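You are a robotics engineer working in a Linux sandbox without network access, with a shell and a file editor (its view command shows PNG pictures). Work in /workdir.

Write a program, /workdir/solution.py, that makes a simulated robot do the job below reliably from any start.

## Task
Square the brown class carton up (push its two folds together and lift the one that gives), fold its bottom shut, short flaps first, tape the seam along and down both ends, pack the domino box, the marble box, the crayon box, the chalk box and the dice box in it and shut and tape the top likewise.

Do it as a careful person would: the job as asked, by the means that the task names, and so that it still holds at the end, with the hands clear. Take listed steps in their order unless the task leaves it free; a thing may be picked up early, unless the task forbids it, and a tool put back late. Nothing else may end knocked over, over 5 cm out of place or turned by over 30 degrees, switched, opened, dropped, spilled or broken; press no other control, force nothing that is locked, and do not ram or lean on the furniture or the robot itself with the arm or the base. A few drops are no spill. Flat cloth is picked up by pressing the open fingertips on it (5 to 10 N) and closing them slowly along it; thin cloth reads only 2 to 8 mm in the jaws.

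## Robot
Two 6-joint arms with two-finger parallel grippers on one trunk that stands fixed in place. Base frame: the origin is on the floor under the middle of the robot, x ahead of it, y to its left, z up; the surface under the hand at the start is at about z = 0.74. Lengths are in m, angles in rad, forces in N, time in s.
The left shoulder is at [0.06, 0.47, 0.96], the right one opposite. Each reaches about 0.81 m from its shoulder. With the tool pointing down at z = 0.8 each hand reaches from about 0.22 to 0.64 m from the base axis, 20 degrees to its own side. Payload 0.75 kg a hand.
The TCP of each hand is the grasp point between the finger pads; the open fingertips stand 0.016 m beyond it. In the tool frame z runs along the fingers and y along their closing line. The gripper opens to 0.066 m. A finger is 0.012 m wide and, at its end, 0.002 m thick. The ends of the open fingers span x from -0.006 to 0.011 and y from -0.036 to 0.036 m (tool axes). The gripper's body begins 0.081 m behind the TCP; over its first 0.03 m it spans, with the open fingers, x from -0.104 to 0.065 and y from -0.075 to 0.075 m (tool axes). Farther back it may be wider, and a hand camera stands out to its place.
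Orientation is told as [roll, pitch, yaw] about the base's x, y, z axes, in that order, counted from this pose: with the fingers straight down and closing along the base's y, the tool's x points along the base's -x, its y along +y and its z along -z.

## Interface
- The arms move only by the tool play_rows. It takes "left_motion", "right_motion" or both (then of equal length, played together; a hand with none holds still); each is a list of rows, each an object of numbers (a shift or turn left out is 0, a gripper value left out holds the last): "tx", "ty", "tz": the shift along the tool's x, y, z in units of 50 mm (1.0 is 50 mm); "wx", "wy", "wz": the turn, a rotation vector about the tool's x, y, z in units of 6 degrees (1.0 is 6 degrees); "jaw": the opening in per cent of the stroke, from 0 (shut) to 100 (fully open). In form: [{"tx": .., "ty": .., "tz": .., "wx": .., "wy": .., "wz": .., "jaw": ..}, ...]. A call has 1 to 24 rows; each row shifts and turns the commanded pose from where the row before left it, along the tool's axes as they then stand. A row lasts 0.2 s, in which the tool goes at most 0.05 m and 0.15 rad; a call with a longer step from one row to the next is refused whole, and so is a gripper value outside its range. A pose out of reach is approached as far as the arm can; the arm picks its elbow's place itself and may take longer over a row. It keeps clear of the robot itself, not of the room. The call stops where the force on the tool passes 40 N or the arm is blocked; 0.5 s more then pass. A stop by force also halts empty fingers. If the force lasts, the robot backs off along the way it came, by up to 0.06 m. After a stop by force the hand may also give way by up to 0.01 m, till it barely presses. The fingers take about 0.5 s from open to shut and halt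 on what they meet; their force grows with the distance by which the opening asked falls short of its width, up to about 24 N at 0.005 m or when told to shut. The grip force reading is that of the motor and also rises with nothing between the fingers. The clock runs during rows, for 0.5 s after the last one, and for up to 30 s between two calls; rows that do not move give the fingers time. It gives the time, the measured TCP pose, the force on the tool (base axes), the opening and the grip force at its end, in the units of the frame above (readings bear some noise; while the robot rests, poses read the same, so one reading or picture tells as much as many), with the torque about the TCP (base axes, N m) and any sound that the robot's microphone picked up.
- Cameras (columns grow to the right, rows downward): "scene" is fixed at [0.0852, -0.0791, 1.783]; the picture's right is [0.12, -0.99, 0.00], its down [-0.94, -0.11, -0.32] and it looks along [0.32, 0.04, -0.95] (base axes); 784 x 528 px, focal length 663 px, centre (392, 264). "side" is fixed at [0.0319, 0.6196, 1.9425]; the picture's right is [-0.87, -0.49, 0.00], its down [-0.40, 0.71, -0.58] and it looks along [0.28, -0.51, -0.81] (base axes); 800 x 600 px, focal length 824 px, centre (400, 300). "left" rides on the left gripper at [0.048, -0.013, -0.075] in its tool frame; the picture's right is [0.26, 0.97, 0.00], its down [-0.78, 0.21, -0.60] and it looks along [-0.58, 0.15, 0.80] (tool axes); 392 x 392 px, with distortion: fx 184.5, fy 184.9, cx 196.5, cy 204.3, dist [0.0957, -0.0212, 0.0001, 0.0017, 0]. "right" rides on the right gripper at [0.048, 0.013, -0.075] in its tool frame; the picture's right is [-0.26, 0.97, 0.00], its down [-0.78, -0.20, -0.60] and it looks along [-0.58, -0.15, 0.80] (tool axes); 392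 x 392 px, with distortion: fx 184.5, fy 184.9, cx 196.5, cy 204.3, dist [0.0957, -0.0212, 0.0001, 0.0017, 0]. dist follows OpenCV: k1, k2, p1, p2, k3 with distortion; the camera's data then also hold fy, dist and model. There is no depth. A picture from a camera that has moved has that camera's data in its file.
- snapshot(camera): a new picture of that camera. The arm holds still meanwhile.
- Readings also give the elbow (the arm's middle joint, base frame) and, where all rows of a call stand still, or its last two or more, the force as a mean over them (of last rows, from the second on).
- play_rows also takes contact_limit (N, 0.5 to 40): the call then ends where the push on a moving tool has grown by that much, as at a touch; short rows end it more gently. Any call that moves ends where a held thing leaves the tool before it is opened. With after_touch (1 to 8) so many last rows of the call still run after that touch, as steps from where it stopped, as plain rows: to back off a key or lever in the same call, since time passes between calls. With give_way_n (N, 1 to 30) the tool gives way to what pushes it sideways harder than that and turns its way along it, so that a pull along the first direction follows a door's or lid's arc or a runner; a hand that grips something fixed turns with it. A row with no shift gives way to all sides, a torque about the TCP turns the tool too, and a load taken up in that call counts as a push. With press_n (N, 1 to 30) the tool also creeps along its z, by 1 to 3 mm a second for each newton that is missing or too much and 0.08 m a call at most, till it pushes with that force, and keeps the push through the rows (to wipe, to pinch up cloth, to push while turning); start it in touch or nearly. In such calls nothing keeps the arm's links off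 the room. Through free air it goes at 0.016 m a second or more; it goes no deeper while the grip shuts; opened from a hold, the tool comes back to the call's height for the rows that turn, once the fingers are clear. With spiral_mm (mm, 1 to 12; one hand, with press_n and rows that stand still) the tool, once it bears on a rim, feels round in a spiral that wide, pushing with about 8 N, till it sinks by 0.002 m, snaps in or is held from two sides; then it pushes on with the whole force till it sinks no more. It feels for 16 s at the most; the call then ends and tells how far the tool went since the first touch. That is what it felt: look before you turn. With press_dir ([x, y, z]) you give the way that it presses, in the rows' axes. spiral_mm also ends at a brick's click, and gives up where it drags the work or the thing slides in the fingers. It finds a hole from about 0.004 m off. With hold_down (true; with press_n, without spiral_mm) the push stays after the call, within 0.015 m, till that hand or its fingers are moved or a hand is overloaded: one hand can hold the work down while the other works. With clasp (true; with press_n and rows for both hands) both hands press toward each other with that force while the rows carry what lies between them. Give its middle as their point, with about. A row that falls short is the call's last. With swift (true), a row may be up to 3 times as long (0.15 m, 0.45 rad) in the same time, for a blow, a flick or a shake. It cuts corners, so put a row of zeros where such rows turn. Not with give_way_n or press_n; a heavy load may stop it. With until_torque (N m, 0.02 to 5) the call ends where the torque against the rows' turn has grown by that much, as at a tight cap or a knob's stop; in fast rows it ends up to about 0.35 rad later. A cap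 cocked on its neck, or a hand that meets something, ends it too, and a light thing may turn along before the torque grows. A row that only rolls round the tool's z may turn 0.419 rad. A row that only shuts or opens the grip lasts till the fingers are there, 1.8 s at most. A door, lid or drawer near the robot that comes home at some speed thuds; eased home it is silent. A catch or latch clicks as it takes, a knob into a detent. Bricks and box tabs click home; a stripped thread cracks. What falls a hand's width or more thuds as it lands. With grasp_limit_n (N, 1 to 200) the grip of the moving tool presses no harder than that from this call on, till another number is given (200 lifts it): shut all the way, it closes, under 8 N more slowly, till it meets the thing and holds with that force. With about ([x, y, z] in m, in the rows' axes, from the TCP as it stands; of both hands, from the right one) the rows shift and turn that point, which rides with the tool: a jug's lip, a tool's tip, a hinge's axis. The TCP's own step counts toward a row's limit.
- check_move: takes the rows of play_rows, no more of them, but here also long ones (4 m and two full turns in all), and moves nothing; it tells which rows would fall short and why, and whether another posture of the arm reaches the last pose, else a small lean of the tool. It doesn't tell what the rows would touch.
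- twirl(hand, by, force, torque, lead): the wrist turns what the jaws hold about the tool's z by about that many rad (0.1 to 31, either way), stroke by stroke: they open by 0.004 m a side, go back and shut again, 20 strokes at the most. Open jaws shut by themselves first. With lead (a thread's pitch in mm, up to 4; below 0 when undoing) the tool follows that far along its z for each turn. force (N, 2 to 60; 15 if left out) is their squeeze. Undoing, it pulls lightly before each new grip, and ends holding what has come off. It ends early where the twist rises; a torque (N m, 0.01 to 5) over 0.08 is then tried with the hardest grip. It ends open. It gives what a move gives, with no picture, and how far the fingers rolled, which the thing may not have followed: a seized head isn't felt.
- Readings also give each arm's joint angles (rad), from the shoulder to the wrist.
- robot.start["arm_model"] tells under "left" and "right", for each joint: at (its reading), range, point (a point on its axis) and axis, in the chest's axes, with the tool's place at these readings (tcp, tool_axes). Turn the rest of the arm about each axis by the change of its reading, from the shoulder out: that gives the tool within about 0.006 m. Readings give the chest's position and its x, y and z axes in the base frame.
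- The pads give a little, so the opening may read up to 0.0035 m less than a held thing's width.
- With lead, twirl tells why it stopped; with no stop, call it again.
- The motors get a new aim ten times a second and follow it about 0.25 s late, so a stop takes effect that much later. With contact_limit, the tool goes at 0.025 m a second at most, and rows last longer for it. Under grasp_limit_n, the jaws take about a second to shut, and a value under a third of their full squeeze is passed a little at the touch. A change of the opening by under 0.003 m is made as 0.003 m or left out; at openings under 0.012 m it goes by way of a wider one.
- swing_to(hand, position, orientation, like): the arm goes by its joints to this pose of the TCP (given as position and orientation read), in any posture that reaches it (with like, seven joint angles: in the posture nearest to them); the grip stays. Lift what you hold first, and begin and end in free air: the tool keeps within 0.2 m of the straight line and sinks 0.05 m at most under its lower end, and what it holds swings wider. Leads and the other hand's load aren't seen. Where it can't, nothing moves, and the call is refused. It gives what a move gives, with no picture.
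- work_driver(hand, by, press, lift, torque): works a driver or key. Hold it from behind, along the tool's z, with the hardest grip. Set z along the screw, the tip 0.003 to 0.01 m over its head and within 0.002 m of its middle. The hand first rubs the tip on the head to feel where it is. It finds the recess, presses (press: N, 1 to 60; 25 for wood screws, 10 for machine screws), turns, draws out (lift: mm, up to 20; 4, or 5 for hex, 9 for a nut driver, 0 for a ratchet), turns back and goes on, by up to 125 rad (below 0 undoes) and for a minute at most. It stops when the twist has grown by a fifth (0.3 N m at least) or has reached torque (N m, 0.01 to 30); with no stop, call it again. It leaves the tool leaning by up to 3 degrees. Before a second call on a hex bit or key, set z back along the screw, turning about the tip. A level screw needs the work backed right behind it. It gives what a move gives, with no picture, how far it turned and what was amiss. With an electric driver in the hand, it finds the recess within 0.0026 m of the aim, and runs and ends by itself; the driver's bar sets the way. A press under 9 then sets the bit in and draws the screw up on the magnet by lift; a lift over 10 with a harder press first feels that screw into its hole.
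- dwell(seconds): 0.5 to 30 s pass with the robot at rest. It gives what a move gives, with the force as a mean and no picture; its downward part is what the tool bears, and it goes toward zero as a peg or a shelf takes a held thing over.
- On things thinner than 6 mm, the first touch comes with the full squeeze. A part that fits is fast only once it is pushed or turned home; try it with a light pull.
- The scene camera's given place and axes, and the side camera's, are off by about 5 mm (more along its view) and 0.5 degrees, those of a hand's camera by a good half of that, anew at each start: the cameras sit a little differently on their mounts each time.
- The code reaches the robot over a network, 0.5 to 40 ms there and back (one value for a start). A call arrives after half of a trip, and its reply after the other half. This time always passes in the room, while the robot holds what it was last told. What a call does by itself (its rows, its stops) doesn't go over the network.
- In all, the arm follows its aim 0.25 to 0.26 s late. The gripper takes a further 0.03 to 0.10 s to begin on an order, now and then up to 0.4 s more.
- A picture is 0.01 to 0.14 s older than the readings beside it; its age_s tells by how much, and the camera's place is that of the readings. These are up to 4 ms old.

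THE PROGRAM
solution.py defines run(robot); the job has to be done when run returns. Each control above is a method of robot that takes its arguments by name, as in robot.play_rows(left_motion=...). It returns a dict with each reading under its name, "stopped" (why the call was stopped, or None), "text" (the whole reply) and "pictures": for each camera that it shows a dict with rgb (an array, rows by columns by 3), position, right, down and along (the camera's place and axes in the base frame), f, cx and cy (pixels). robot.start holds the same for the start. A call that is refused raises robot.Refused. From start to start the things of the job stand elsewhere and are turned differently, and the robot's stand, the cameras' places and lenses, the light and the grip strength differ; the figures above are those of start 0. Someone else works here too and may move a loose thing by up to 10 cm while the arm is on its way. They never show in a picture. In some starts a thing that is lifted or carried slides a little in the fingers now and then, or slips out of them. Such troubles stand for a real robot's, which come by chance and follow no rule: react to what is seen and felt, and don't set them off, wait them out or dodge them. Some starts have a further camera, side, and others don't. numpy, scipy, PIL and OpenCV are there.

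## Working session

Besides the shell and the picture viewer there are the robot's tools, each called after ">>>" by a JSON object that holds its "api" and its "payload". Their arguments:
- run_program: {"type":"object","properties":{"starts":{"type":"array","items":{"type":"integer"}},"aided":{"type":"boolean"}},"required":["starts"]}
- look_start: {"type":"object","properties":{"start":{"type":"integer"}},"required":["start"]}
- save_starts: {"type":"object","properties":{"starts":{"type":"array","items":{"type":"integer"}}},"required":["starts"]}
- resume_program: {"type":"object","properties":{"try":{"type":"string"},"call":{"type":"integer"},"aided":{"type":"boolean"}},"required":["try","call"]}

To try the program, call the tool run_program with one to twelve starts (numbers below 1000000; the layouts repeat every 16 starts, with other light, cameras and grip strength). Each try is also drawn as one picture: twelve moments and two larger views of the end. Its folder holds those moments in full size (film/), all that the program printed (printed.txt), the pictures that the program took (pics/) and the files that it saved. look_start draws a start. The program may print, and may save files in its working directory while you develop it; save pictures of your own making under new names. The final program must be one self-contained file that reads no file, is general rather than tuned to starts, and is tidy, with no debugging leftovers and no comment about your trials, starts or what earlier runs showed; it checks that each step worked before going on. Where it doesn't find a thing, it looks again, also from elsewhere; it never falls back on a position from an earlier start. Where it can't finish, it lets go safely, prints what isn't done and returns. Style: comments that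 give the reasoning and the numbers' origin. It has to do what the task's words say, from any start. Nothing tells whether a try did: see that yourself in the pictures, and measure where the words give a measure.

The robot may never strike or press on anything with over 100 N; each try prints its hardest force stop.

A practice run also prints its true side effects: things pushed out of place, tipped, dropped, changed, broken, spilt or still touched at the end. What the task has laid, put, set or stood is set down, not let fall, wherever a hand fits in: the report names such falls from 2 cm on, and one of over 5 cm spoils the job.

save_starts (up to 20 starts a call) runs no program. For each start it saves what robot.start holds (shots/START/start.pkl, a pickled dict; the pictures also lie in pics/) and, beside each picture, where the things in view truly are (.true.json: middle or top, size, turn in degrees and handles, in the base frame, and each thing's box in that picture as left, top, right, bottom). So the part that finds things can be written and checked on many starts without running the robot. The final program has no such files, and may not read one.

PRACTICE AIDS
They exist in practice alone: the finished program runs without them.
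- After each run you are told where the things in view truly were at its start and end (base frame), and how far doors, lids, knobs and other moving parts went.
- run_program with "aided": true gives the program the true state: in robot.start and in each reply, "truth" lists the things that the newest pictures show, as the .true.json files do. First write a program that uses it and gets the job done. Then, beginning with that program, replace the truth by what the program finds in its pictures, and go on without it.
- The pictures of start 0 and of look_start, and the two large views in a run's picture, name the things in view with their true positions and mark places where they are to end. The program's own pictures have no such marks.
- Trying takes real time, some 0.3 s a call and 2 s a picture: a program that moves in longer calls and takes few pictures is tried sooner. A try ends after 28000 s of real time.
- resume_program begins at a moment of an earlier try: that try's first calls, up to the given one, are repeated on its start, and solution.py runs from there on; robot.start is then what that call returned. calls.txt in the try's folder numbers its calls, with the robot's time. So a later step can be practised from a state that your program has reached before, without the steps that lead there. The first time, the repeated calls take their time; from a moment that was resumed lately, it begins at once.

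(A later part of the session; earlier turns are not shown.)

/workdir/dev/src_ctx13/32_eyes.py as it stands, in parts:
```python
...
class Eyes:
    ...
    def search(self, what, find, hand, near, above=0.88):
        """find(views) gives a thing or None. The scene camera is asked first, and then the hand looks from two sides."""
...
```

```bash
cd /workdir; cat dev/mv.sh; echo; cat dev/sn.sh; echo; ls runs/105*; grep -n "crayon" runs/105_start0/log.txt | head -20; sed -n '/pack the crayon/,$p' runs/105_start0/log.txt | cut -c1-220 | head -70
```

```text
#!/bin/bash
# mv.sh run from to [regex] : short move lines
awk -v a=$2 -v b=$3 '$1>=a && $1<=b' runs/$1/log.txt | grep -E "${4:-.}" | sed 's/ t=[0-9.]*//; s/rot \[[^]]*\] //; s/  */ /g; s/\[ /[/g' | cut -c1-135

#!/bin/bash
# sn.sh run : last step and snags of each start
for d in runs/$1_*; do echo "--- ${d#runs/} $(grep -E '#### ' $d/log.txt | tail -1 | cut -c1-50)"; grep -E "SNAG|FAILED|!!" $d/log.txt | grep -v -E "heard: (rip|snap)|!! stopped" | sed 's/; the commanded pose is now the measured one//' | cut -c1-${2:-170} | head -10; done

runs/105_start0:
calls.txt
film
film.png
log.txt
pics
printed.txt
raw.pkl
shots
solution.py
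state

runs/105_start10:
calls.txt
film
film.png
log.txt
pics
printed.txt
raw.pkl
shots
solution.py
state

runs/105_start11:
calls.txt
film
film.png
log.txt
pics
printed.txt
raw.pkl
shots
solution.py
state

runs/105_start12:
calls.txt
film
film.png
log.txt
pics
printed.txt
raw.pkl
shots
solution.py
state

runs/105_start13:
calls.txt
film
film.png
log.txt
pics
printed.txt
raw.pkl
shots
solution.py
state

runs/105_start14:
calls.txt
film
film.png
log.txt
pics
printed.txt
raw.pkl
shots
solution.py
state

runs/105_start15:
calls.txt
film
film.png
log.txt
pics
printed.txt
raw.pkl
shots
solution.py
state

runs/105_start3:
calls.txt
film
film.png
log.txt
pics
printed.txt
raw.pkl
shots
solution.py
state

runs/105_start4:
calls.txt
film
film.png
log.txt
pics
printed.txt
raw.pkl
shots
solution.py
state

runs/105_start5:
calls.txt
film
film.png
log.txt
pics
printed.txt
raw.pkl
shots
solution.py
state

runs/105_start9:
calls.txt
film
film.png
log.txt
pics
printed.txt
raw.pkl
shots
solution.py
state
28:46 box crayon [  0.433   0.301 175.5  ] 0.458
865:542 box crayon [  0.434   0.302 174.5  ] 0.461
925:591 box crayon [  0.434   0.301 174.5  ] 0.464
982:642 #### step 10 pack the crayon box t=1138
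985:642 box crayon [  0.433   0.301 174.   ] 0.457
988:642 hand over crayon (-1 25 -1 0) 0.028 [0.295 0.1   0.768] 60 0.019
992:646 box crayon [  0.441   0.272 173.   ] 0.380
993:646 SNAG pack the crayon box the crayon box is not where it was take:2003 < pack:2057
1005:653 box crayon [  0.447   0.274 173.5  ] 0.456
1008:653 hand over crayon (1 15 1 15) 0.015 [0.295 0.1   0.768] 60 0.019
1012:657 box crayon [ 0.442  0.272 -7.   ] 0.504
1019:662 SNAG pack the crayon box the crayon box is not in the fingers take:2015 < pack:2057
1030:669 box crayon [  0.452   0.273 172.5  ] 0.463
1033:669 hand over crayon (1 15 1 15) 0.015 [0.295 0.1   0.768] 60 0.019
1038:674 box crayon [  0.447   0.269 172.5  ] 0.502
1048:682 SNAG pack the crayon box the crayon box is not in the fingers take:2015 < pack:2057
1059:689 box crayon [  0.454   0.272 172.   ] 0.461
1062:689 hand over crayon (1 15 1 15) 0.015 [0.295 0.1   0.768] 60 0.019
1066:693 box crayon [ 0.448  0.269 -8.   ] 0.505
1073:698 SNAG pack the crayon box the crayon box is not in the fingers take:2015 < pack:2057
642 #### step 10 pack the crayon box t=1138
642 bench C(0.370,-0.165 y-47.0 c90 L0 R0 N0 F0) 0.030
642 room 0.027 0.008
642 box crayon [  0.433   0.301 174.   ] 0.457
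642 box chalk [0.561 0.248 1.   ] 0.378
642 box dice [  0.43    0.216 178.   ] 0.402
642 hand over crayon (-1 25 -1 0) 0.028 [0.295 0.1   0.768] 60 0.019
643     ~ l t=1145.8 at [0.468 0.296 0.919] miss [ 1  1 -3] rot [ 1 -1  0] bias [0 0 0] F [-3  1  1] w 0.0655 q [0.4 0.7 1.1 0.1 1.8 0.2]
644     ~ l t=1146.9 at [0.471 0.296 0.843] miss [-1  2 -8] rot [1 0 0] bias [0 0 0] F [0 0 1] w 0.0655 q [0.4 0.8 1.2 0.1 1.6 0.2]
645     ~ l t=1147.6 at [0.471 0.296 0.837] miss [-1  1 -1] rot [0 0 0] bias [-1  2 -6] F [1 0 2] w 0.0655 q [0.4 0.8 1.2 0.1 1.6 0.2]
646 box crayon [  0.441   0.272 173.   ] 0.380
646 SNAG pack the crayon box the crayon box is not where it was take:2003 < pack:2057
647 == snag t=1148 C(0.360,-0.165 y-46.2 c91 L1 Rnan Nnan F-11) l miss [-1  1 -1] F [1 0 2] w 0.0655
648     ~ l t=1148.4 at [0.47  0.295 0.838] miss [ 1  1 -1] rot [0 0 0] bias [0 0 0] F [-2  1  0] w 0.0655 q [0.4 0.8 1.2 0.1 1.6 0.2]
649     ~ l t=1149.2 at [0.47  0.295 0.839] miss [ 1  1 -1] rot [0 0 0] bias [0 0 0] F [-3  1 -1] w 0.0655 q [0.4 0.8 1.2 0.1 1.6 0.2]
650     ~ l t=1150.5 at [0.48  0.294 0.884] miss [ 2  0 11] rot [ 0 -2  0] bias [0 0 0] F [ 0  0 -1] w 0.0655 q [0.3 0.8 1.  0.1 1.8 0.2]
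651   !! left hand out of reach, approached as far as the arm can: row 6 (row 6: joint 5 at its end (1 is at the shoulder); short by 0.006 m and 0.0 rad)
651     ~ l t=1152.2 at [0.448 0.307 1.036] miss [-4  2 14] rot [ 0 -2  0] bias [0 0 0] F [ 1 -1 -1] w 0.0655 q [0.3 0.6 0.9 0.2 2.2 0.3]
652     ~ l t=1155.1 at [0.216 0.553 1.122] miss [ 4 -3 -2] rot [1 1 0] bias [0 0 0] F [1 0 1] w 0.0655 q [-0.5 -0.6  1.9  0.   1.8 -0.5]
652     ~ r t=1155.1 at [ 0.222 -0.62   1.119] miss [-2  0  1] rot [-1  0  0] bias [0 0 0] F [1 0 1] w 0.0644 q [-0.8 -0.4  1.8  0.   1.8 -0.8]
653 fit C(0.366,-0.165 y-46.0 c90 L1 R-2 N-10 F-13) 0.805 0.037
653 bench C(0.370,-0.165 y-47.0 c90 L0 R0 N0 F0) 0.030
653 room 0.027 0.008
653 box crayon [  0.447   0.274 173.5  ] 0.456
653 box chalk [0.562 0.249 2.   ] 0.377
653 box dice [ 0.43   0.216 -2.   ] 0.453
653 hand over crayon (1 15 1 15) 0.015 [0.295 0.1   0.768] 60 0.019
654     ~ l t=1162.0 at [0.429 0.298 0.935] miss [ -1  -1 -16] rot [1 2 0] bias [0 0 0] F [0 0 2] w 0.0655 q [0.3 0.  2.  0.3 0.8 0.1]
655     ~ l t=1163.2 at [0.431 0.297 0.855] miss [ -4   0 -16] rot [0 2 0] bias [0 0 0] F [0 0 2] w 0.0655 q [ 0.3  0.2  2.1  0.4  0.5 -0. ]
656     ~ l t=1164.1 at [0.428 0.298 0.841] miss [ 0  0 -3] rot [0 0 0] bias [ -3   0 -13] F [0 0 2] w 0.0655 q [ 0.3  0.2  2.1  0.4  0.5 -0.1]
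657 box crayon [ 0.442  0.272 -7.   ] 0.504
658     ~ l t=1165.1 at [0.429 0.287 0.803] miss [ 2 -2 -1] rot [0 0 0] bias [ -3   0 -13] F [0 0 1] w 0.0655 q [ 0.4  0.3  2.1  0.5  0.4 -0.1]
659     ~ l t=1165.8 at [0.431 0.285 0.802] miss [0 0 0] rot [0 0 0] bias [ -1  -1 -14] F [-1  0  0] w 0.0655 q [ 0.4  0.4  2.1  0.5  0.4 -0.1]
660     ~ l t=1166.9 at [0.441 0.275 0.779] miss [-3  1 -6] rot [ 1  1 -1] bias [ -1  -1 -14] F [-8  4 19] w 0.0652 q [ 0.4  0.4  2.1  0.5  0.3 -0.2]
661     ~ l t=1167.7 at [0.442 0.275 0.779] miss [-4  1 -6] rot [0 1 0] bias [ -4  -1 -18] F [-10   6  23] w 0.0650 q [ 0.4  0.4  2.1  0.5  0.3 -0.2]
661 at box [-0.004  0.001 -0.006] [-10.1   5.5  22.6]
662     ~ l t=1169.1 at [0.444 0.274 0.779] miss [-6  2 -6] rot [0 1 0] bias [ -4  -1 -18] F [-6  2 19] w 0.0591 q [ 0.4  0.4  2.1  0.5  0.3 -0.2]
662 SNAG pack the crayon box the crayon box is not in the fingers take:2015 < pack:2057
663 == snag t=1169 C(0.360,-0.165 y-46.2 c91 L1 Rnan Nnan F-11) l miss [-6  2 -6] F [-6  2 19] w 0.0591
664     ~ l t=1170.3 at [0.444 0.274 0.783] miss [-1  0 -4] rot [0 0 0] bias [0 0 0] F [ 3 -2 -4] w 0.0593 q [ 0.4  0.4  2.1  0.5  0.3 -0.2]
665     ~ l t=1171.2 at [0.445 0.276 0.784] miss [-1 -2 -5] rot [0 0 0] bias [0 0 0] F [ 0  0 -2] w 0.0659 q [ 0.4  0.4  2.1  0.5  0.3 -0.2]
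666     ~ l t=1172.7 at [0.44  0.284 0.847] miss [-3  0 -6] rot [0 1 0] bias [0 0 0] F [ 3  0 -2] w 0.0659 q [ 0.4  0.2  2.1  0.4  0.5 -0. ]
667     ~ l t=1174.7 at [0.437 0.287 1.051] miss [ 4 -2 -1] rot [0 0 0] bias [0 0 0] F [ 0  0 -2] w 0.0659 q [ 0.4 -0.   1.7  0.2  1.1  0.2]
668     ~ l t=1177.4 at [0.218 0.555 1.123] miss [ 2 -5 -3] rot [1 2 0] bias [0 0 0] F [ 1 -1  1] w 0.0659 q [-0.5 -0.6  1.9  0.   1.8 -0.5]
668     ~ r t=1177.4 at [ 0.222 -0.62   1.118] miss [-2  0  2] rot [-1  0  0] bias [0 0 0] F [ 1 -1  0] w 0.0644 q [-0.8 -0.4  1.8  0.   1.8 -0.8]
669 fit C(0.366,-0.165 y-46.0 c90 L1 R-2 N-10 F-13) 0.805 0.037
669 bench C(0.370,-0.165 y-47.0 c90 L0 R0 N0 F0) 0.030
669 room 0.027 0.008
669 box crayon [  0.452   0.273 172.5  ] 0.463
669 box chalk [0.564 0.247 0.   ] 0.375
669 box dice [ 0.432  0.215 -2.   ] 0.454
669 hand over crayon (1 15 1 15) 0.015 [0.295 0.1   0.768] 60 0.019
670     ~ l t=1184.2 at [0.433 0.3   0.936] miss [  0  -3 -18] rot [0 2 0] bias [0 0 0] F [0 0 1] w 0.0659 q [0.3 0.  2.  0.3 0.8 0.1]
671     ~ l t=1185.5 at [0.436 0.297 0.856] miss [ -3   0 -17] rot [1 2 0] bias [0 0 0] F [1 0 1] w 0.0659 q [ 0.3  0.2  2.1  0.4  0.5 -0.1]
672     ~ l t=1186.5 at [0.434 0.297 0.841] miss [-1  0 -3] rot [0 1 0] bias [ -3   0 -14] F [1 0 1] w 0.0659 q [ 0.3  0.2  2.1  0.4  0.5 -0.1]
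673     ~ l t=1187.2 at [0.433 0.297 0.837] miss [0 0 1] rot [0 0 0] bias [ -4   0 -16] F [-1  1  1] w 0.0659 q [ 0.3  0.3  2.1  0.4  0.5 -0.1]
674 box crayon [  0.447   0.269 172.5  ] 0.502
675     ~ l t=1188.2 at [0.434 0.284 0.8  ] miss [ 2 -2  3] rot [ 0 -1  0] bias [ -4   0 -16] F [-1  1  1] w 0.0659 q [ 0.4  0.4  2.1  0.5  0.4 -0.1]
676     ~ l t=1188.9 at [0.435 0.283 0.8  ] miss [1 0 3] rot [0 0 0] bias [ -2  -2 -14] F [0 1 0] w 0.0659 q [ 0.4  0.4  2.1  0.5  0.4 -0.1]
677     ~ l t=1189.6 at [0.436 0.281 0.801] miss [0 2 2] rot [0 0 0] bias [ -2  -1 -12] F [ 2 -1 -1] w 0.0659 q [ 0.4  0.4  2.1  0.5  0.4 -0.1]
678     ~ l t=1190.4 at [0.436 0.282 0.801] miss [0 1 2] rot [0 0 0] bias [ -2   0 -10] F [ 0 -1 -1] w 0.0659 q [ 0.4  0.4  2.1  0.5  0.4 -0.1]
679     ~ l t=1191.1 at [0.436 0.284 0.8  ] miss [ 0 -1  2] rot [0 0 0] bias [-2  1 -9] F [ 1 -1 -3] w 0.0659 q [ 0.4  0.4  2.1  0.5  0.4 -0.1]
680     ~ l t=1192.2 at [0.444 0.276 0.779] miss [-1 -2 -6] rot [0 0 0] bias [-2  1 -9] F [-3  3  7] w 0.0659 q [ 0.4  0.4  2.   0.5  0.4 -0.1]
681     ~ l t=1192.9 at [0.446 0.274 0.779] miss [-3  0 -6] rot [ 0  1 -1] bias [ -3   0 -14] F [-8  4 18] w 0.0657 q [ 0.4  0.5  2.   0.5  0.4 -0.2]
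681 at box [-0.003 -0.    -0.006] [-7.8  4.3 18. ]
682     ~ l t=1194.4 at [0.448 0.274 0.779] miss [-5  0 -6] rot [1 1 0] bias [ -3   0 -14] F [-3  3 11] w 0.0593 q [ 0.4  0.5  2.   0.5  0.4 -0.2]
682 SNAG pack the crayon box the crayon box is not in the fingers take:2015 < pack:2057
683 == snag t=1194 C(0.360,-0.165 y-46.2 c91 L1 Rnan Nnan F-11) l miss [-5  0 -6] F [-3  3 11] w 0.0593
684     ~ l t=1195.5 at [0.448 0.273 0.782] miss [ 0  1 -3] rot [0 0 0] bias [0 0 0] F [ 2  0 -4] w 0.0593 q [ 0.4  0.4  2.   0.5  0.4 -0.2]
685     ~ l t=1196.5 at [0.449 0.273 0.784] miss [-1  1 -5] rot [0 1 0] bias [0 0 0] F [ 1 -1 -2] w 0.0659 q [ 0.4  0.4  2.   0.5  0.4 -0.2]
```

```bash
cd /workdir; cat src/20_things.py
```

```text
# ---------------------------------------------------------------- the things of the job
# The carton, between the middles of its walls; its flaps are a little shorter than half its width.
LENGTH, WIDTH, WALL, FLAP = 0.243, 0.174, 0.101, 0.083
RIM_ON_FLAPS = TABLE + FLAP + WALL + 0.003     # height of the upper hinges while it stands on its lower flaps
RIM_ON_BOTTOM = TABLE + WALL + 0.005           # and while it stands on its shut bottom
FLOOR = TABLE + 0.009                         # the shut bottom is two layers of card
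ENDS, SIDES = ('left', 'right'), ('near', 'far')
# What shows of it as it lies flat (the short flaps, the long flaps, the walls): from and to along it, half depth, height at left.
FLAT_FACES = (-0.118, 0.051, 0.135, 0.008), (0.051, 0.289, 0.1375, 0.014), (-0.1215, 0.293, 0.05, 0.009)
BOXES = {'domino': (0.115, 0.05, 0.036), 'marble': (0.075, 0.054, 0.038), 'crayon': (0.095, 0.055, 0.028),
         'chalk': (0.088, 0.052, 0.026), 'dice': (0.07, 0.044, 0.032)}
BOARD = (0.24, 0.26, 0.009)


@dataclass
class Block:
    """Something that stands on the table; `top` is the middle of its top face."""
    top: np.ndarray
    yaw: float
    length: float
    width: float
    height: float = 0.0

    def shape(self):
        return [cuboid(self.top - Z * self.height / 2, self.yaw, (self.length, self.width, self.height))]

    def footprint(self):
        return outline(self.shape()[0][[0, 2, 6, 4]], 5)

    def distance(self, points):
        local = (points - self.top) @ turn(Z, self.yaw)
        out = np.column_stack([np.abs(local[:, :2]) - (self.length / 2, self.width / 2), local[:, 2]])
        return (np.linalg.norm(np.maximum(out, 0), axis=1) + np.minimum(out.max(axis=1), 0)).min()


# The work stays between the deck that the arms stand on and the distance at which they no longer reach the table.
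BOUNDS = {'deck': Block(np.array([0.0, 0.0, 0.835]), 0, 0.4, 2), 'beyond': Block(np.array([0.84, 0.0, 1.1]), 0, 0.4, 2)}


def outline(corners, count=10):
    """Points along the edges of a polygon."""
    corners = np.asarray(corners)
    return np.concatenate(np.linspace(corners, np.roll(corners, 1, axis=0), count, endpoint=False))


@dataclass
class Blank:
    """The carton as it lies: flat, or opened to a tube by `corner`. `middle` is the middle of the long wall on
    the table, u runs along that wall to the right fold, and `ahead` from the bottom flaps to the top flaps."""
    middle: np.ndarray
    yaw: float
    corner: float = 0.0

    @property
    def u(self):
        return way(self.yaw)

    @property
    def ahead(self):
        return way(self.yaw + 90)

    def at(self, u, ahead=0.0, z=0.0):
        return self.middle + u * self.u + ahead * self.ahead + Z * (TABLE + z)

    def footprint(self):
        left, right, deep = -LENGTH / 2, LENGTH / 2 + WIDTH, WALL / 2 + FLAP
        return outline([self.at(left, -deep), self.at(right, -deep), self.at(right, deep), self.at(left, deep)], 16)

    def shape(self):
        if self.corner == 0:
            return [np.array([self.at(u, side * deep, z) for u, z in ((left, low), (right, 0.014)) for side in (-1, 1)])
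                    for left, right, deep, low in FLAT_FACES]
        return [np.array([self.at(end * LENGTH / 2 + up * cos(self.corner), side * (WALL / 2 + FLAP + 0.002), 0.003 + up * sin(self.corner))
                          for end in (-1, 1) for up in (0, WIDTH) for side in (-1, 1)])]


@dataclass
class Carton:
    """The carton as it stands. u runs from its left end to its right end, n from its near side to its far side.
    `flaps` holds how far each upper flap leans in from upright."""
    middle: np.ndarray
    yaw: float
    rim: float
    corner: float = 90.0
    flaps: dict = field(default_factory=lambda: dict.fromkeys(ENDS + SIDES, 0.0))

    @property
    def u(self):
        return way(self.yaw)

    @property
    def n(self):
        return way(self.yaw + 90)

    def at(self, u, n=0.0, z=0.0):
        return self.middle + u * self.u + n * self.n + Z * (self.rim + z)

    def hinge(self, wall):
        """The middle of a flap's hinge, the way out of the carton there and the hinge's direction."""
        across, sign = way(self.yaw + self.corner), 1 if wall in ('right', 'far') else -1
        if wall in ENDS:      # the short flaps hang a card's thickness lower, to go under the long ones
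            return self.at(sign * LENGTH / 2, z=-0.004), sign * np.cross(across, Z), across
        return self.at(0) + sign * WIDTH / 2 * across, sign * self.n, self.u

    def on_flap(self, wall, angle, radius, along=0.0, off=0.0):
        """A point of a flap bent in by `angle`, lifted off its outer face by `off`."""
        hinge, out, axis = self.hinge(wall)
        return hinge + along * axis + radius * (Z * cos(angle) - out * sin(angle)) + off * (out * cos(angle) + Z * sin(angle))

    def corners(self):
        across = WIDTH / 2 * way(self.yaw + self.corner)
        return np.array([self.at(u * LENGTH / 2) + n * across for u, n in ((-1, -1), (1, -1), (1, 1), (-1, 1))])

    def edge(self, wall, radius):
        """The line across an upper flap at this distance from its hinge."""
        half = (WIDTH if wall in ENDS else LENGTH) / 2 - 0.003
        return self.on_flap(wall, self.flaps[wall], radius) + np.outer((-half, half), self.hinge(wall)[2])

    def shape(self):
        """Each wall down to the table, the upper flaps, and the bottom once that is shut."""
        upper = self.corners()
        lower = upper + Z * (TABLE - self.rim)
        walls = [np.array([upper[i], upper[i - 1], lower[i], lower[i - 1]]) for i in range(4)]
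        flaps = [np.vstack([self.edge(wall, 0), self.edge(wall, FLAP)]) for wall in self.flaps]
        return walls + flaps + [lower] * (self.rim < RIM_ON_FLAPS - 0.04)

    def pose(self):
        return self.at(0, z=-WALL / 2), turn(Z, self.yaw)

    def edge_toward(self, direction, height):
        """The upright edge that lies most nearly this way, in the axes of the pose."""
        local = direction @ turn(Z, self.yaw)
        return np.array([np.copysign(LENGTH / 2, local[0]), np.copysign(WIDTH / 2, local[1]), height])

    def footprint(self):
        return outline(self.corners() + Z * (TABLE - self.rim))

    def block(self):
        """The room that it takes with its flaps up and spread."""
        return Block(self.at(0, z=FLAP), self.yaw, LENGTH + 0.02, WIDTH + 0.05)

    def holds(self, place):
        return all(np.abs((place - self.middle) @ turn(Z, self.yaw))[:2] < (LENGTH / 2, WIDTH / 2))

    def toward(self, goal, part):
        def mix(a, b):
            return a + part * (b - a)
        return Carton(mix(self.middle, goal.middle), mix(self.yaw, goal.yaw), mix(self.rim, goal.rim),
                      mix(self.corner, goal.corner), {wall: mix(self.flaps[wall], goal.flaps[wall]) for wall in goal.flaps})

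    def nearby(self, reach=0.06, swing=20):
        """This carton at places around its own, the nearest first."""
        shifts, turns = np.arange(-reach, reach + 0.001, 0.01), np.arange(-swing, swing + 1, 5)
        grid = sorted(itertools.product(shifts, shifts, turns), key=lambda g: np.hypot(g[0], g[1]) + abs(g[2]) / 500)
        return (replace(self, middle=self.middle + (x, y, 0), yaw=self.yaw + yaw) for x, y, yaw in grid)


def half_turned(carton):
    """The same shut carton with its ends' names swapped."""
    return replace(carton, yaw=carton.yaw - 180)


# The tape gun in its own axes (along the handle to the head, to the reel's side, across), from its roller's middle.
GUN_HANDLE, GUN_REEL = np.array([-0.235, 0.034, 0.0]), np.array([-0.106, 0.058, 0.0])
GUN_THICK, REEL_RADIUS, ROLLER_RADIUS = 0.058, 0.053, 0.013
# The hand takes the handle close behind the reel, leaning back so that its body clears the reel.
GUN_GRIP, GUN_GRIP_AXES = GUN_HANDLE + (0.038, 0.0, -0.01), frame(lean(-X, 46), X)


@dataclass
class Gun:
    """The tape gun as it lies on its side."""
    handle: np.ndarray
    yaw: float

    def pose(self):
        return self.handle - turn(Z, self.yaw) @ GUN_HANDLE, turn(Z, self.yaw)

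    def shape(self):
        """Its blue parts: the handle and the reel's hub."""
        roller, axes = self.pose()
        hub = roller + axes @ GUN_REEL + Z * 0.027
        return [cuboid(self.handle + 0.005 * axes[:, 0], self.yaw, (0.13, 0.022, 0.028)), hub + 0.037 * CIRCLE]

    def blocks(self):
        roller, axes = self.pose()
        top = Z * GUN_THICK / 2
        return {'gun': Block(roller + axes @ (-0.145, 0.02, 0) + top, self.yaw, 0.31, 0.05, GUN_THICK),
                'reel': Block(roller + axes @ GUN_REEL + top, self.yaw, 2 * REEL_RADIUS, 2 * REEL_RADIUS, GUN_THICK)}


def holding(gun_pose):
    """The pose of the hand that holds the gun in this pose."""
    return gun_pose[0] + gun_pose[1] @ GUN_GRIP, gun_pose[1] @ GUN_GRIP_AXES


def held(hand_pose):
    """The pose of the gun that the hand holds in this pose."""
    axes = hand_pose[1] @ GUN_GRIP_AXES.T
    return hand_pose[0] - axes @ GUN_GRIP, axes
```

```bash
cd /workdir; ls runs/105_start0/shots | tail -30; ls runs/105_start0/pics | tail -12; cat dev/mont.py; grep -iE "crayon|dice|chalk" runs/105_start0/printed.txt | tail; sed -n '/pack the crayon/,$p' runs/105_start5/log.txt | grep -vE " ~ " | cut -c1-160 | head -50
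```

```text
0596.pkl
0596_left.jpg
0617.pkl
0617_right.jpg
0640.pkl
0640_right.jpg
0642.pkl
0642_scene.jpg
0646.pkl
0646_left.jpg
0647.pkl
0647_scene.jpg
0653.pkl
0653_scene.jpg
0657.pkl
0657_left.jpg
0663.pkl
0663_scene.jpg
0669.pkl
0669_scene.jpg
0674.pkl
0674_left.jpg
0683.pkl
0683_scene.jpg
0689.pkl
0689_scene.jpg
0693.pkl
0693_left.jpg
0699.pkl
0699_scene.jpg
716_scene.json
716_scene.png
721_left.json
721_left.png
730_scene.json
730_scene.png
736_scene.json
736_scene.png
740_left.json
740_left.png
746_scene.json
746_scene.png
import sys,cv2,numpy as np
def mont(ims,cols,out,w=None):
    ims=[cv2.imread(i) if isinstance(i,str) else i for i in ims]; h0,w0=ims[0].shape[:2]; w=w or w0; h=int(h0*w/w0)
    ims=[cv2.resize(i,(w,h),interpolation=cv2.INTER_AREA) for i in ims]
    while len(ims)%cols: ims.append(np.zeros_like(ims[0]))
    cv2.imwrite(out,np.vstack([np.hstack(ims[i:i+cols]) for i in range(0,len(ims),cols)]))
if __name__=='__main__': mont(sys.argv[3:],int(sys.argv[1]),'/workdir/v/m.png',int(sys.argv[2]))
Trying to pack the crayon box: the crayon box is not where it was.
Trying to pack the crayon box: the crayon box is not in the fingers.
Trying to pack the crayon box: the crayon box is not in the fingers.
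Trying to pack the crayon box: the crayon box is not in the fingers.
failed 10 Snag('the crayon box is not in the fingers')
605 #### step 10 pack the crayon box t=1077
605 bench C(0.370,-0.165 y-47.0 c90 L0 R0 N0 F0) 0.030
605 room 0.027 0.008
605 box crayon [ 0.609  0.063 19.   ] 0.442
605 box chalk [ 0.468  0.063 20.   ] 0.300
605 box dice [ 0.576  0.144 22.5  ] 0.330
605 hand over crayon (-1 35 -1 15) 0.016 [0.28  0.13  0.768] 90 0.019
611 box crayon [ 0.61  0.06 19.  ] 0.432
616 at box [ 0.     0.006 -0.007] [-4.4  1.5  8.9]
617 SNAG pack the crayon box the crayon box is not in the fingers take:2015 < pack:2057
618 == snag t=1097 C(0.368,-0.167 y-46.3 c89 Lnan R-1 Nnan F-11) l miss [-2  6 -7] F [-1 -1  9] w 0.0592
625 fit C(0.365,-0.167 y-46.5 c90 L-0 R-3 N-10 F-11) 0.824 0.050
625 bench C(0.370,-0.165 y-47.0 c90 L0 R0 N0 F0) 0.030
625 room 0.027 0.008
625 box crayon [ 0.616  0.06  16.   ] 0.418
625 box chalk [ 0.467  0.063 20.   ] 0.304
625 box dice [ 0.578  0.143 24.   ] 0.329
625 hand over crayon (-1 35 -1 15) 0.015 [0.28  0.13  0.768] 90 0.019
631 box crayon [ 0.617  0.058 15.5  ] 0.429
635 at box [-0.001  0.005 -0.007] [-5.2  1.8  6.5]
636 SNAG pack the crayon box the crayon box is not in the fingers take:2015 < pack:2057
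637 == snag t=1128 C(0.368,-0.167 y-46.3 c89 Lnan R-1 Nnan F-11) l miss [-1  5 -6] F [-1 -2 10] w 0.0592
644 fit C(0.365,-0.165 y-46.5 c90 L0 R-3 N-10 F-11) 0.826 0.048
644 bench C(0.370,-0.165 y-47.0 c90 L0 R0 N0 F0) 0.030
644 room 0.026 0.008
644 box crayon [ 0.619  0.059 12.   ] 0.412
644 box chalk [ 0.47   0.063 20.   ] 0.303
644 box dice [ 0.578  0.143 21.5  ] 0.336
644 hand over crayon (-1 35 -1 15) 0.015 [0.295 0.1   0.768] 60 0.019
650 box crayon [ 0.62   0.056 11.   ] 0.428
657 at box [ 0.001  0.004 -0.007] [-5.2  3.   8. ]
658 SNAG pack the crayon box the crayon box is not in the fingers take:2015 < pack:2057
659 == snag t=1162 C(0.368,-0.167 y-46.3 c89 Lnan R-1 Nnan F-11) l miss [ 0  4 -6] F [-5  3  4] w 0.0592
666 fit C(0.365,-0.166 y-46.2 c90 L0 R-3 N-10 F-11) 0.827 0.049
666 bench C(0.370,-0.165 y-47.0 c90 L0 R0 N0 F0) 0.030
666 room 0.026 0.008
666 box crayon [0.622 0.059 9.   ] 0.428
666 box chalk [ 0.469  0.063 20.   ] 0.303
666 box dice [ 0.578  0.145 20.   ] 0.332
666 hand over crayon (-1 35 -1 15) 0.015 [0.295 0.1   0.768] 60 0.019
672 box crayon [0.623 0.056 8.   ] 0.440
677 at box [-0.001  0.007 -0.006] [ 0.6 -2.9 10.9]
678 SNAG pack the crayon box the crayon box is not in the fingers take:2015 < pack:2057
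679 == snag t=1194 C(0.368,-0.167 y-46.3 c89 Lnan R-1 Nnan F-11) l miss [-1  6 -6] F [ 1 -2  7] w 0.0592
685 FAILED Snag('the crayon box is not in the fingers') take:2015 < pack:2057 < persist:2098 < run:2257
```

```bash
cd /workdir; sed -n '/step 4 /,$p' runs/105_start3/log.txt | sed 's/ t=[0-9.]*//; s/rot \[[^]]*\] //; s/  */ /g; s/\[ /[/g' | cut -c1-150 | awk '$1>=225' | head -90; ls runs/105_start3/shots | grep jpg | tail -8
```

```text
225 ~ l at [0.336 -0.104 0.917] miss [-14 -6 -2] bias [7 4 10] F [1 -2 3] w 0.0325 q [1.2 0.7 1.2 -0.4 0.6 0.7]
225 ~ r at [0.413 -0.201 0.92 ] miss [4 -7 -1] bias [-4 4 -7] F [0 0 5] w 0.0331 q [0.6 0.4 1.5 0.1 1.2 1.4]
226 ~ l at [0.315 -0.112 0.91 ] miss [7 1 6] bias [-16 -6 8] F [1 2 2] w 0.0325 q [1.2 0.7 1.2 -0.4 0.7 0.7]
226 ~ r at [0.413 -0.204 0.917] miss [4 -4 2] bias [3 -8 -8] F [-1 2 2] w 0.0331 q [0.6 0.4 1.6 0.1 1.2 1.4]
227 ~ l at [0.316 -0.112 0.911] miss [6 2 5] bias [-10 -6 12] F [0 3 2] w 0.0325 q [1.2 0.7 1.2 -0.4 0.7 0.7]
227 ~ r at [0.415 -0.207 0.917] miss [3 -2 2] bias [6 -12 -7] F [-3 1 2] w 0.0331 q [0.6 0.4 1.6 0.1 1.2 1.4]
229 ~ l at [0.305 -0.1 0.964] miss [4 5 20] bias [-10 -6 12] F [2 -4 0] w 0.0325 q [1.3 0.6 1.2 -0.4 0.8 0.6]
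229 ~ r at [0.432 -0.231 0.969] miss [-1 8 19] bias [6 -12 -7] F [0 0 -1] w 0.0331 q [0.5 0.3 1.4 0.1 1.4 1.4]
230 ~ l at [0.262 -0.055 1.023] miss [-4 4 27] bias [0 0 0] F [2 -3 1] w 0.0325 q [1.3 0.4 1.3 -0.4 0.9 0.6]
230 ~ r at [0.437 -0.234 1.078] miss [4 -2 0] bias [0 0 0] F [-3 -2 -2] w 0.0331 q [0.5 0.4 1. 0.1 1.8 1.4]
232 ~ l at [0.223 0.549 1.121] miss [-3 1 -1] bias [0 0 0] F [1 1 1] w 0.0655 q [-0.4 -0.6 1.9 -0. 1.8 -0.4]
232 ~ r at [0.22 -0.621 1.115] miss [0 1 5] bias [0 0 0] F [1 -2 2] w 0.0661 q [-0.8 -0.4 1.8 0. 1.8 -0.8]
233 fit C(0.372,-0.167 y-47.5 c87 L68 R72 N-13 F-9) 0.966 0.014
233 bench C(0.370,-0.165 y-47.0 c90 L0 R0 N0 F0) 0.032
233 room 0.031 0.018
234 ~ r at [0.357 -0.201 1.062] miss [5 2 0] bias [0 0 0] F [-2 -1 -1] w 0.0661 q [0.5 0.1 1.6 0.4 1.5 -0.2]
235 ~ r at [0.357 -0.175 1.012] miss [-2 -1 -5] bias [4 1 0] F [1 1 0] w 0.0661 q [0.6 0.1 1.6 0.4 1.3 -0.2]
236 ~ r at [0.356 -0.175 1.009] miss [-1 -1 -2] bias [3 0 -4] F [0 0 1] w 0.0661 q [0.6 0.1 1.7 0.4 1.3 -0.2]
237 ~ r at [0.353 -0.164 0.981] miss [-1 -1 -1] bias [3 0 -4] F [-1 0 1] w 0.0661 q [0.6 0.1 1.7 0.4 1.2 -0.2]
238 ~ r at [0.351 -0.16 0.924] miss [0 -5 -3] bias [3 0 -4] F [0 0 3] w 0.0661 q [0.6 0.2 1.8 0.5 1. -0.3]
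239 ~ r at [0.35 -0.162 0.921] miss [1 -3 1] bias [3 -4 -6] F [2 2 4] w 0.0661 q [0.6 0.2 1.8 0.5 1. -0.3]
240 ~ r at [0.351 -0.164 0.92 ] miss [0 -1 2] bias [4 -7 -6] F [0 2 3] w 0.0658 q [0.6 0.2 1.8 0.5 1. -0.3]
241 ~ l at [0.322 0.044 1.023] miss [-2 1 9] bias [0 0 0] F [0 0 1] w 0.0655 q [1.1 0. 2.1 1. -0.2 -0.7]
242 ~ l at [0.353 0.005 1.001] miss [1 -3 7] bias [-2 1 7] F [-2 2 1] w 0.0655 q [1.1 0.2 2. 0.8 -0.2 -0.6]
243 ~ l at [0.354 0.003 1.004] miss [0 -1 5] bias [-1 -2 13] F [-1 2 1] w 0.0655 q [1.1 0.2 1.9 0.8 -0.2 -0.6]
244 ~ l at [0.353 0.001 1.007] miss [0 1 1] bias [-1 -3 17] F [-1 2 0] w 0.0655 q [1.1 0.2 1.9 0.8 -0.2 -0.5]
245 ~ l at [0.382 -0.034 0.99 ] miss [0 -1 0] bias [-1 -3 17] F [0 1 0] w 0.0655 q [1. 0.3 1.8 0.7 -0.2 -0.5]
246 ~ l at [0.382 -0.036 0.99 ] miss [1 2 -1] bias [-1 -3 17] F [-2 2 0] w 0.0026 q [1. 0.3 1.8 0.7 -0.2 -0.4]
247 ~ l at [0.372 -0.044 0.996] miss [-8 -6 -7] bias [-1 -3 17] F [-2 1 2] w 0.0032 q [1.2 0.4 1.7 1.3 -0.5 -1.4]
248 ~ l at [0.359 -0.057 0.984] miss [-11 -9 -5] bias [-7 -8 11] F [-1 2 3] w 0.0038 q [1.3 0.5 1.6 1.4 -0.7 -1.7]
249 ~ l at [0.343 -0.072 0.964] miss [-7 -5 -4] bias [-16 -15 7] F [1 4 3] w 0.0029 q [1.3 0.6 1.6 1.3 -0.9 -2. ]
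251 ~ l at [0.35 -0.069 0.975] miss [-4 2 2] bias [-19 -16 3] F [1 -1 5] w 0.0029 q [1.3 0.5 1.6 1.4 -0.7 -1.8]
252 ~ l at [0.35 -0.064 0.975] miss [1 -5 -1] bias [0 0 0] F [-1 -2 4] w 0.0026 q [1.3 0.5 1.6 1.4 -0.8 -1.8]
253 ~ l at [0.349 -0.064 0.976] miss [1 -5 -1] bias [0 0 0] F [0 0 0] w 0.0464 q [1.3 0.5 1.6 1.4 -0.8 -1.8]
254 ~ l at [0.303 -0.019 0.98 ] miss [-13 -12 13] bias [0 0 0] F [0 -3 -2] w 0.0464 q [1.4 0.4 1.8 1.4 -1. -1.8]
255 ~ l at [0.414 -0.013 1.031] miss [-3 -1 14] bias [0 0 0] F [-3 3 0] w 0.0000 q [0.7 0.6 1. 0.7 1.2 -2. ]
256 ~ l at [0.401 -0.054 1.001] miss [0 -3 5] bias [-2 -1 11] F [-3 2 0] w 0.0000 q [0.8 0.7 0.9 0.8 1.1 -2. ]
257 ~ l at [0.403 -0.056 1.002] miss [-1 -1 3] bias [-2 -3 15] F [-2 3 0] w 0.0000 q [0.8 0.7 0.9 0.8 1.1 -2. ]
258 ~ l at [0.403 -0.059 1.004] miss [-1 2 1] bias [-4 -4 18] F [1 -1 0] w 0.0000 q [0.8 0.7 0.9 0.8 1.1 -2. ]
259 ~ l at [0.396 -0.072 0.992] miss [2 1 0] bias [-4 -4 18] F [-4 3 -1] w 0.0000 q [0.8 0.7 0.9 0.8 1.1 -2. ]
260 ~ l at [0.391 -0.083 0.99 ] miss [-5 -1 -5] bias [-4 -4 18] F [-2 2 1] w 0.0000 q [0.8 0.7 0.9 0.8 1. -2. ]
261 ~ l at [0.387 -0.087 0.982] miss [-11 -5 -9] bias [-8 -4 14] F [0 4 7] w 0.0000 q [0.9 0.7 0.9 0.8 1. -2. ]
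262 ~ l at [0.393 -0.09 0.977] miss [-23 -8 -19] bias [-17 -8 7] F [4 6 14] w 0.0000 q [0.9 0.7 1. 0.8 1. -2. ]
263 ~ r at [0.352 -0.169 1.029] miss [2 -1 9] bias [0 0 0] F [0 0 -3] w 0.0661 q [0.6 0.1 1.6 0.4 1.4 -0.1]
264 ~ l at [0.342 -0.11 0.927] miss [26 11 21] bias [-35 -15 -8] F [0 1 0] w 0.0000 q [0.9 0.8 1. 0.8 1. -2. ]
265 ~ l at [0.356 -0.104 0.917] miss [11 4 22] bias [-15 -7 -8] F [0 0 0] w 0.0000 q [0.9 0.8 1. 0.8 0.9 -2.1]
265 SNAG shut the bottom and tape one half of it there is nothing under the left hand to press on press:321 < fold_far_flap:1719 < shut:1759 < tape_ha
266 == snag C(0.373,-0.245 y-26.4 c88 L79 R88 N-10 F22) l miss [11 4 22] F [0 0 0] w 0.0000 r miss [3 -1 5] F [0 0 -1] w 0.0661
267 ~ r at [0.351 -0.169 1.033] miss [1 -1 0] bias [0 0 0] F [2 0 0] w 0.0661 q [0.6 0.1 1.6 0.4 1.4 -0.1]
268 ~ r at [0.351 -0.169 1.033] miss [1 -1 0] bias [0 0 0] F [1 1 0] w 0.0661 q [0.6 0.1 1.6 0.4 1.4 -0.1]
269 ~ r at [0.353 -0.178 1.081] miss [2 -2 9] bias [0 0 0] F [2 0 -2] w 0.0661 q [0.6 0.1 1.4 0.4 1.5 -0.1]
270 ~ r at [0.35 -0.178 1.141] miss [3 0 0] bias [0 0 0] F [-2 -2 -2] w 0.0661 q [0.6 0.1 1.2 0.4 1.7 -0. ]
271 ~ l at [0.357 -0.102 0.902] miss [-2 -2 14] bias [0 0 0] F [0 0 1] w 0.0000 q [0.9 0.8 1. 0.8 0.9 -2.1]
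272 ~ l at [0.357 -0.101 0.899] miss [-1 -3 17] bias [0 0 0] F [-2 3 0] w 0.0119 q [0.9 0.8 1. 0.8 0.9 -2.1]
273 ~ l at [0.365 -0.078 0.918] miss [-2 -2 32] bias [0 0 0] F [1 -1 -1] w 0.0119 q [0.9 0.8 1.1 0.7 1. -2. ]
274 ~ l at [0.369 -0.078 1.029] miss [-4 0 21] bias [0 0 0] F [-3 2 -2] w 0.0119 q [0.9 0.8 0.7 0.6 1.3 -1.8]
276 ~ l at [0.224 0.548 1.121] miss [-4 2 -1] bias [0 0 0] F [2 1 1] w 0.0661 q [-0.4 -0.6 1.9 -0. 1.8 -0.4]
276 ~ r at [0.222 -0.621 1.115] miss [-2 1 5] bias [0 0 0] F [2 -1 1] w 0.0661 q [-0.8 -0.4 1.8 0. 1.8 -0.8]
277 fit C(0.380,-0.247 y-26.6 c90 L90 R90 N-13 F35) 0.898 0.029
277 bench C(0.370,-0.165 y-47.0 c90 L0 R0 N0 F0) 0.032
277 room -0.075 0.018
277 stroke 0.027 K([-1. 1.] p62 g20 c-1) K([1. -1.] p62 g0 c-1) C(0.370,-0.165 y-47.0 c90 L90 R90 N-13 F35)
279 ~ l at [0.287 -0.069 0.964] miss [-1 -4 18] bias [0 0 0] F [-1 3 0] w 0.0661 q [1.2 0.5 1.2 -0. 1. -0. ]
279 ~ r at [0.464 -0.419 0.981] miss [4 -3 1] bias [0 0 0] F [-4 0 2] w 0.0661 q [-0.1 0.3 1.5 0.5 1.6 -2. ]
280 ~ l at [0.299 -0.096 0.925] miss [-2 -3 4] bias [0 -3 15] F [-2 3 1] w 0.0661 q [1.2 0.6 1.1 -0. 0.9 -0. ]
280 ~ r at [0.462 -0.396 0.933] miss [-2 0 -4] bias [3 -3 1] F [0 0 0] w 0.0661 q [-0. 0.3 1.6 0.5 1.4 -2.1]
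281 ~ l at [0.3 -0.098 0.928] miss [-3 0 1] bias [-2 -5 18] F [-2 3 0] w 0.0661 q [1.2 0.6 1.1 -0. 0.9 -0. ]
281 ~ r at [0.461 -0.394 0.93 ] miss [-1 -2 -1] bias [1 -2 -2] F [0 0 1] w 0.0661 q [-0. 0.3 1.6 0.5 1.4 -2.1]
282 ~ l at [0.304 -0.11 0.902] miss [0 -2 1] bias [-2 -5 18] F [-1 3 0] w 0.0661 q [1.2 0.7 1.1 -0. 0.8 -0. ]
282 ~ r at [0.456 -0.381 0.903] miss [-1 -1 0] bias [1 -2 -2] F [1 0 1] w 0.0661 q [-0. 0.4 1.7 0.5 1.3 -2.1]
283 ~ l at [0.311 -0.127 0.902] miss [0 0 1] bias [-2 -5 18] F [-2 5 -1] w 0.0661 q [1.2 0.8 0.9 -0. 0.9 -0. ]
283 ~ r at [0.448 -0.368 0.895] miss [-1 0 7] bias [1 -2 -2] F [3 0 0] w 0.0661 q [0. 0.4 1.7 0.5 1.3 -2.1]
283 carry -0.008 0.007 5.086 -1.933 [0. 0. 0.001] [-0.001 0. 0.007]
284 ~ l at [0.315 -0.132 0.902] miss [-1 0 1] bias [-2 -5 18] F [-2 7 1] w 0.0661 q [1.2 0.8 0.9 -0. 0.9 -0. ]
284 ~ r at [0.444 -0.364 0.898] miss [-1 3 5] bias [1 -3 3] F [4 -2 -2] w 0.0661 q [0. 0.3 1.8 0.5 1.2 -2.1]
284 carry -0.001 0.006 7.093 -3.135 [-0.001 -0. 0.001] [-0.001 0.003 0.005]
285 ~ l at [0.316 -0.135 0.902] miss [1 -2 1] bias [-2 -5 19] F [-5 11 1] w 0.0661 q [1.2 0.9 0.8 -0. 1. -0.1]
285 ~ r at [0.445 -0.367 0.901] miss [-4 11 2] bias [1 -2 5] F [5 -6 -1] w 0.0661 q [0. 0.3 1.8 0.5 1.2 -2. ]
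285 carry 0.004 0.000 12.277 -8.128 [0.001 -0.002 0.001] [-0.004 0.011 0.002]
286 ~ l at [0.317 -0.123 0.894] miss [4 3 9] bias [-2 -5 19] F [0 -2 2] w 0.0661 q [1.2 0.8 0.9 -0. 0.9 -0.1]
286 ~ r at [0.438 -0.357 0.904] miss [-5 11 -2] bias [2 -2 6] F [5 -4 1] w 0.0661 q [0.1 0.3 1.8 0.5 1.2 -2. ]
286 carry 0.004 0.002 -1.896 -5.690 [0.004 0.003 0.009] [-0.005 0.011 -0.002]
287 ~ l at [0.319 -0.107 0.893] miss [5 2 10] bias [0 -4 25] F [0 -3 -1] w 0.0661 q [1.2 0.8 1. -0. 0.9 -0.1]
287 ~ r at [0.429 -0.344 0.903] miss [-5 10 0] bias [2 -2 6] F [5 -4 1] w 0.0661 q [0.1 0.3 1.9 0.5 1.1 -1.9]
287 carry 0.005 0.002 -2.779 -5.338 [0.005 0.002 0.01 ] [-0.005 0.01 -0. ]
288 ~ l at [0.33 -0.087 0.893] miss [-2 -3 9] bias [4 -3 31] F [0 0 -1] w 0.0661 q [1.1 0.7 1.2 -0. 0.8 -0.2]
288 ~ r at [0.421 -0.333 0.904] miss [-6 10 -2] bias [1 -2 5] F [4 -5 1] w 0.0661 q [0.1 0.2 1.9 0.5 1.1 -1.9]
288 carry 0.006 0.000 -0.381 -5.845 [-0.002 -0.003 0.009] [-0.006 0.01 -0.002]
289 ~ l at [0.334 -0.071 0.898] miss [-2 -3 4] bias [2 -3 35] F [0 0 -2] w 0.0661 q [1.1 0.6 1.3 -0.1 0.8 -0.2]
289 ~ r at [0.41 -0.321 0.903] miss [-4 10 -1] bias [0 -3 4] F [4 -4 0] w 0.0661 q [0.2 0.2 2. 0.6 1. -1.8]
0277_scene.jpg
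0296_scene.jpg
0312_scene.jpg
0313_scene.jpg
0320_scene.jpg
0321_scene.jpg
0323_scene.jpg
0324_scene.jpg
```

```bash
cd /workdir; cat > dev/ff.py <<'E'
import sys,glob,re
# forces of the left hand while it pushes the far flap (shut fingers), before the right hand lifts
for d in sorted(glob.glob(f'runs/{sys.argv[1]}_*')):
    L=[l for l in open(d+'/log.txt') if ' ~ ' in l]
    for i in range(3,len(L)-2):
        if ' ~ r ' in L[i] and all(' ~ l ' in L[k] and 'w 0.000' in L[k] for k in (i-1,i-2,i-3,i+1)) and L[i].split()[0]!=L[i-1].split()[0]:
            f=lambda l:re.sub(r'\s+',' ',re.search(r'miss (\[.*?\])',l)[1]+re.search(r'F (\[.*?\])',l)[1])
            print(d[5:],L[i].split()[0],*[f(L[k]) for k in (i-3,i-2,i-1)],'|',f(L[i+1]))
E
python3 dev/ff.py 105; python3 dev/ff.py 100; python3 dev/mont.py 2 600 runs/105_start3/shots/0233_scene.jpg runs/105_start3/shots/0266_scene.jpg runs/105_start3/shots/0277_scene.jpg runs/105_start3/shots/0296_scene.jpg;  sed -n '/step 4 /,$p' runs/105_start3/log.txt | grep -vE " ~ |carry" | cut -c1-170 | tail -22
```

```text
105_start0 241 [-9 -3 -3][0 3 2] [-11 -3 -4][1 2 4] [-11 -4 -9][3 2 7] | [ 5 3 -3][2 0 8]
105_start10 233 [-2 0 -5][ 0 -1 1] [-9 -5 -6][1 2 3] [-11 -3 -10][ 2 3 10] | [-5 1 -7][ 3 0 10]
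105_start11 268 [-3 1 -7][0 0 1] [-7 -2 -2][2 1 5] [ -8 -2 -10][1 2 8] | [-5 1 -9][ 3 -2 10]
105_start12 308 [-4 -1 -2][1 0 2] [-8 -3 2][3 0 5] [-11 -6 -9][2 2 6] | [ -6 -1 -11][ 4 -1 10]
105_start12 942 [-4 -2 -2][-1 2 2] [-7 -1 -4][-1 3 3] [-6 -1 -9][1 4 7] | [-4 0 -5][ 3 -2 7]
105_start13 297 [-5 0 -6][0 0 1] [-9 -3 -2][1 1 3] [-9 -3 -9][3 0 6] | [ -5 1 -10][ 3 0 10]
105_start13 899 [-7 -2 -5][0 1 2] [-7 -1 -5][-1 3 4] [-5 1 -5][1 4 6] | [-4 1 -6][4 0 7]
105_start14 253 [-5 -2 -4][-1 2 2] [-7 -3 -6][1 2 6] [-6 -2 -9][0 4 7] | [-2 2 -2][1 2 8]
105_start15 288 [-3 2 -7][1 0 2] [-8 -4 4][ 3 -2 6] [-12 -6 -8][3 3 5] | [ -2 2 -13][ 2 1 10]
105_start3 263 [-5 -1 -5][-2 2 1] [-11 -5 -9][0 4 7] [-23 -8 -19][ 4 6 14] | [26 11 21][0 1 0]
105_start3 311 [-1 2 -1][ 0 5 11] [-2 3 0][-1 6 14] [ 0 0 14][ 0 0 -1] | [-2 -2 12][ 0 -1 0]
105_start4 240 [ 0 1 -4][2 0 0] [-7 -3 0][2 0 5] [-9 -4 -9][1 3 6] | [-4 0 -9][ 3 0 10]
105_start5 223 [-2 -1 -6][0 1 1] [-6 -1 -7][1 3 5] [-7 -2 -9][2 1 9] | [-3 0 -1][1 1 8]
105_start9 253 [-6 -1 -4][0 2 0] [-9 -3 -6][2 2 4] [-8 -1 -9][1 3 7] | [-2 2 -5][3 0 7]
100_start1 232 [-3 0 0][ 3 -2 2] [-9 -4 -7][3 0 3] [ -8 -3 -11][ 4 -1 9] | [ -3 0 -10][ 4 0 10]
100_start1 855 [-2 0 -4][0 2 1] [-7 -2 -8][0 3 4] [-6 0 -9][2 3 8] | [-4 1 -5][ 4 -4 9]
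100_start2 199 [-3 1 -3][0 2 2] [-11 -4 -4][1 0 4] [-12 -4 -10][3 3 8] | [-4 1 -5][2 2 9]
100_start2 810 [-2 -3 -2][-2 3 1] [-7 -2 -5][-1 4 4] [-7 -2 -9][0 4 8] | [-6 0 -3][2 0 7]
100_start6 230 [-1 0 -9][0 0 2] [-7 -3 -6][1 1 5] [-6 -2 -7][2 2 9] | [-3 0 -3][4 0 8]
100_start6 855 [-4 -1 -2][-1 2 1] [-8 -1 -7][0 2 4] [-7 0 -7][1 2 8] | [-6 1 -6][ 5 -2 8]
100_start7 266 [-4 1 -6][ 0 -1 2] [-10 -5 -4][2 2 3] [-9 -2 -8][1 4 8] | [-3 2 -4][3 1 9]
100_start7 918 [-3 -1 -3][0 2 2] [-6 -3 -3][-1 5 4] [-8 0 -6][0 6 7] | [-8 1 -6][2 1 8]
100_start8 247 [-3 0 -5][1 1 2] [-6 -2 -5][2 1 5] [-6 -1 -8][1 1 9] | [-3 0 -3][ 4 -1 8]
265 SNAG shut the bottom and tape one half of it there is nothing under the left hand to press on press:321 < fold_far_flap:1719 < shut:1759 < tape_half:1827
266 == snag t=505 C(0.373,-0.245 y-26.4 c88 L79 R88 N-10 F22) l miss [11  4 22] F [0 0 0] w 0.0000 r miss [ 3 -1  5] F [ 0  0 -1] w 0.0661
277 fit C(0.380,-0.247 y-26.6 c90 L90 R90 N-13 F35) 0.898 0.029
277 bench C(0.370,-0.165 y-47.0 c90 L0 R0 N0 F0) 0.032
277 room -0.075 0.018
277 stroke 0.027 K([-1.  1.] p62 g20 c-1) K([ 1. -1.] p62 g0 c-1) C(0.370,-0.165 y-47.0 c90 L90 R90 N-13 F35)
296 fit C(0.371,-0.159 y-47.5 c90 L90 R90 N-13 F35) 0.940 0.032
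312 fit C(0.334,-0.196 y-39.8 c90 L90 R90 N-13 F90) 0.839 0.017
312       truth C(0.325,-0.197 y-39.8 c88 L79 R88 N-6 F23) err [9. 1.] 0.1
312 SNAG shut the bottom and tape one half of it the carton has slid from under the left hand see_held:1729 < fold_far_flap:1722 < shut:1759 < tape_half:1827
313 == snag t=564 C(0.325,-0.197 y-39.8 c88 L79 R88 N-6 F23) l miss [ 1  0 17] F [1 1 1] w 0.0000
320 fit C(0.334,-0.196 y-39.8 c90 L90 R90 N-13 F90) 0.966 0.015
320 bench C(0.370,-0.165 y-47.0 c90 L0 R0 N0 F0) 0.032
320 room -0.007 0.018
320 SNAG shut the bottom and tape one half of it there is no room to turn the carton roomiest:576 < slide:1922 < keep_at_bench:1617 < fold_far_flap:1703 < shut:1759 < tap
321 == snag t=576 C(0.323,-0.195 y-40.0 c90 Lnan Rnan Nnan Fnan)
323 fit C(0.334,-0.195 y-40.0 c90 L90 R90 N-13 F90) 0.965 0.015
323 bench C(0.370,-0.165 y-47.0 c90 L0 R0 N0 F0) 0.032
323 room -0.007 0.018
323 SNAG shut the bottom and tape one half of it there is no room to turn the carton roomiest:576 < slide:1922 < keep_at_bench:1617 < fold_far_flap:1703 < shut:1759 < tap
324 == snag t=577 C(0.323,-0.195 y-40.0 c90 Lnan Rnan Nnan Fnan)
325 FAILED Snag('there is no room to turn the carton') roomiest:576 < slide:1922 < keep_at_bench:1617 < fold_far_flap:1703 < shut:1759 < tape_half:1827 < persist:2098 < r
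```

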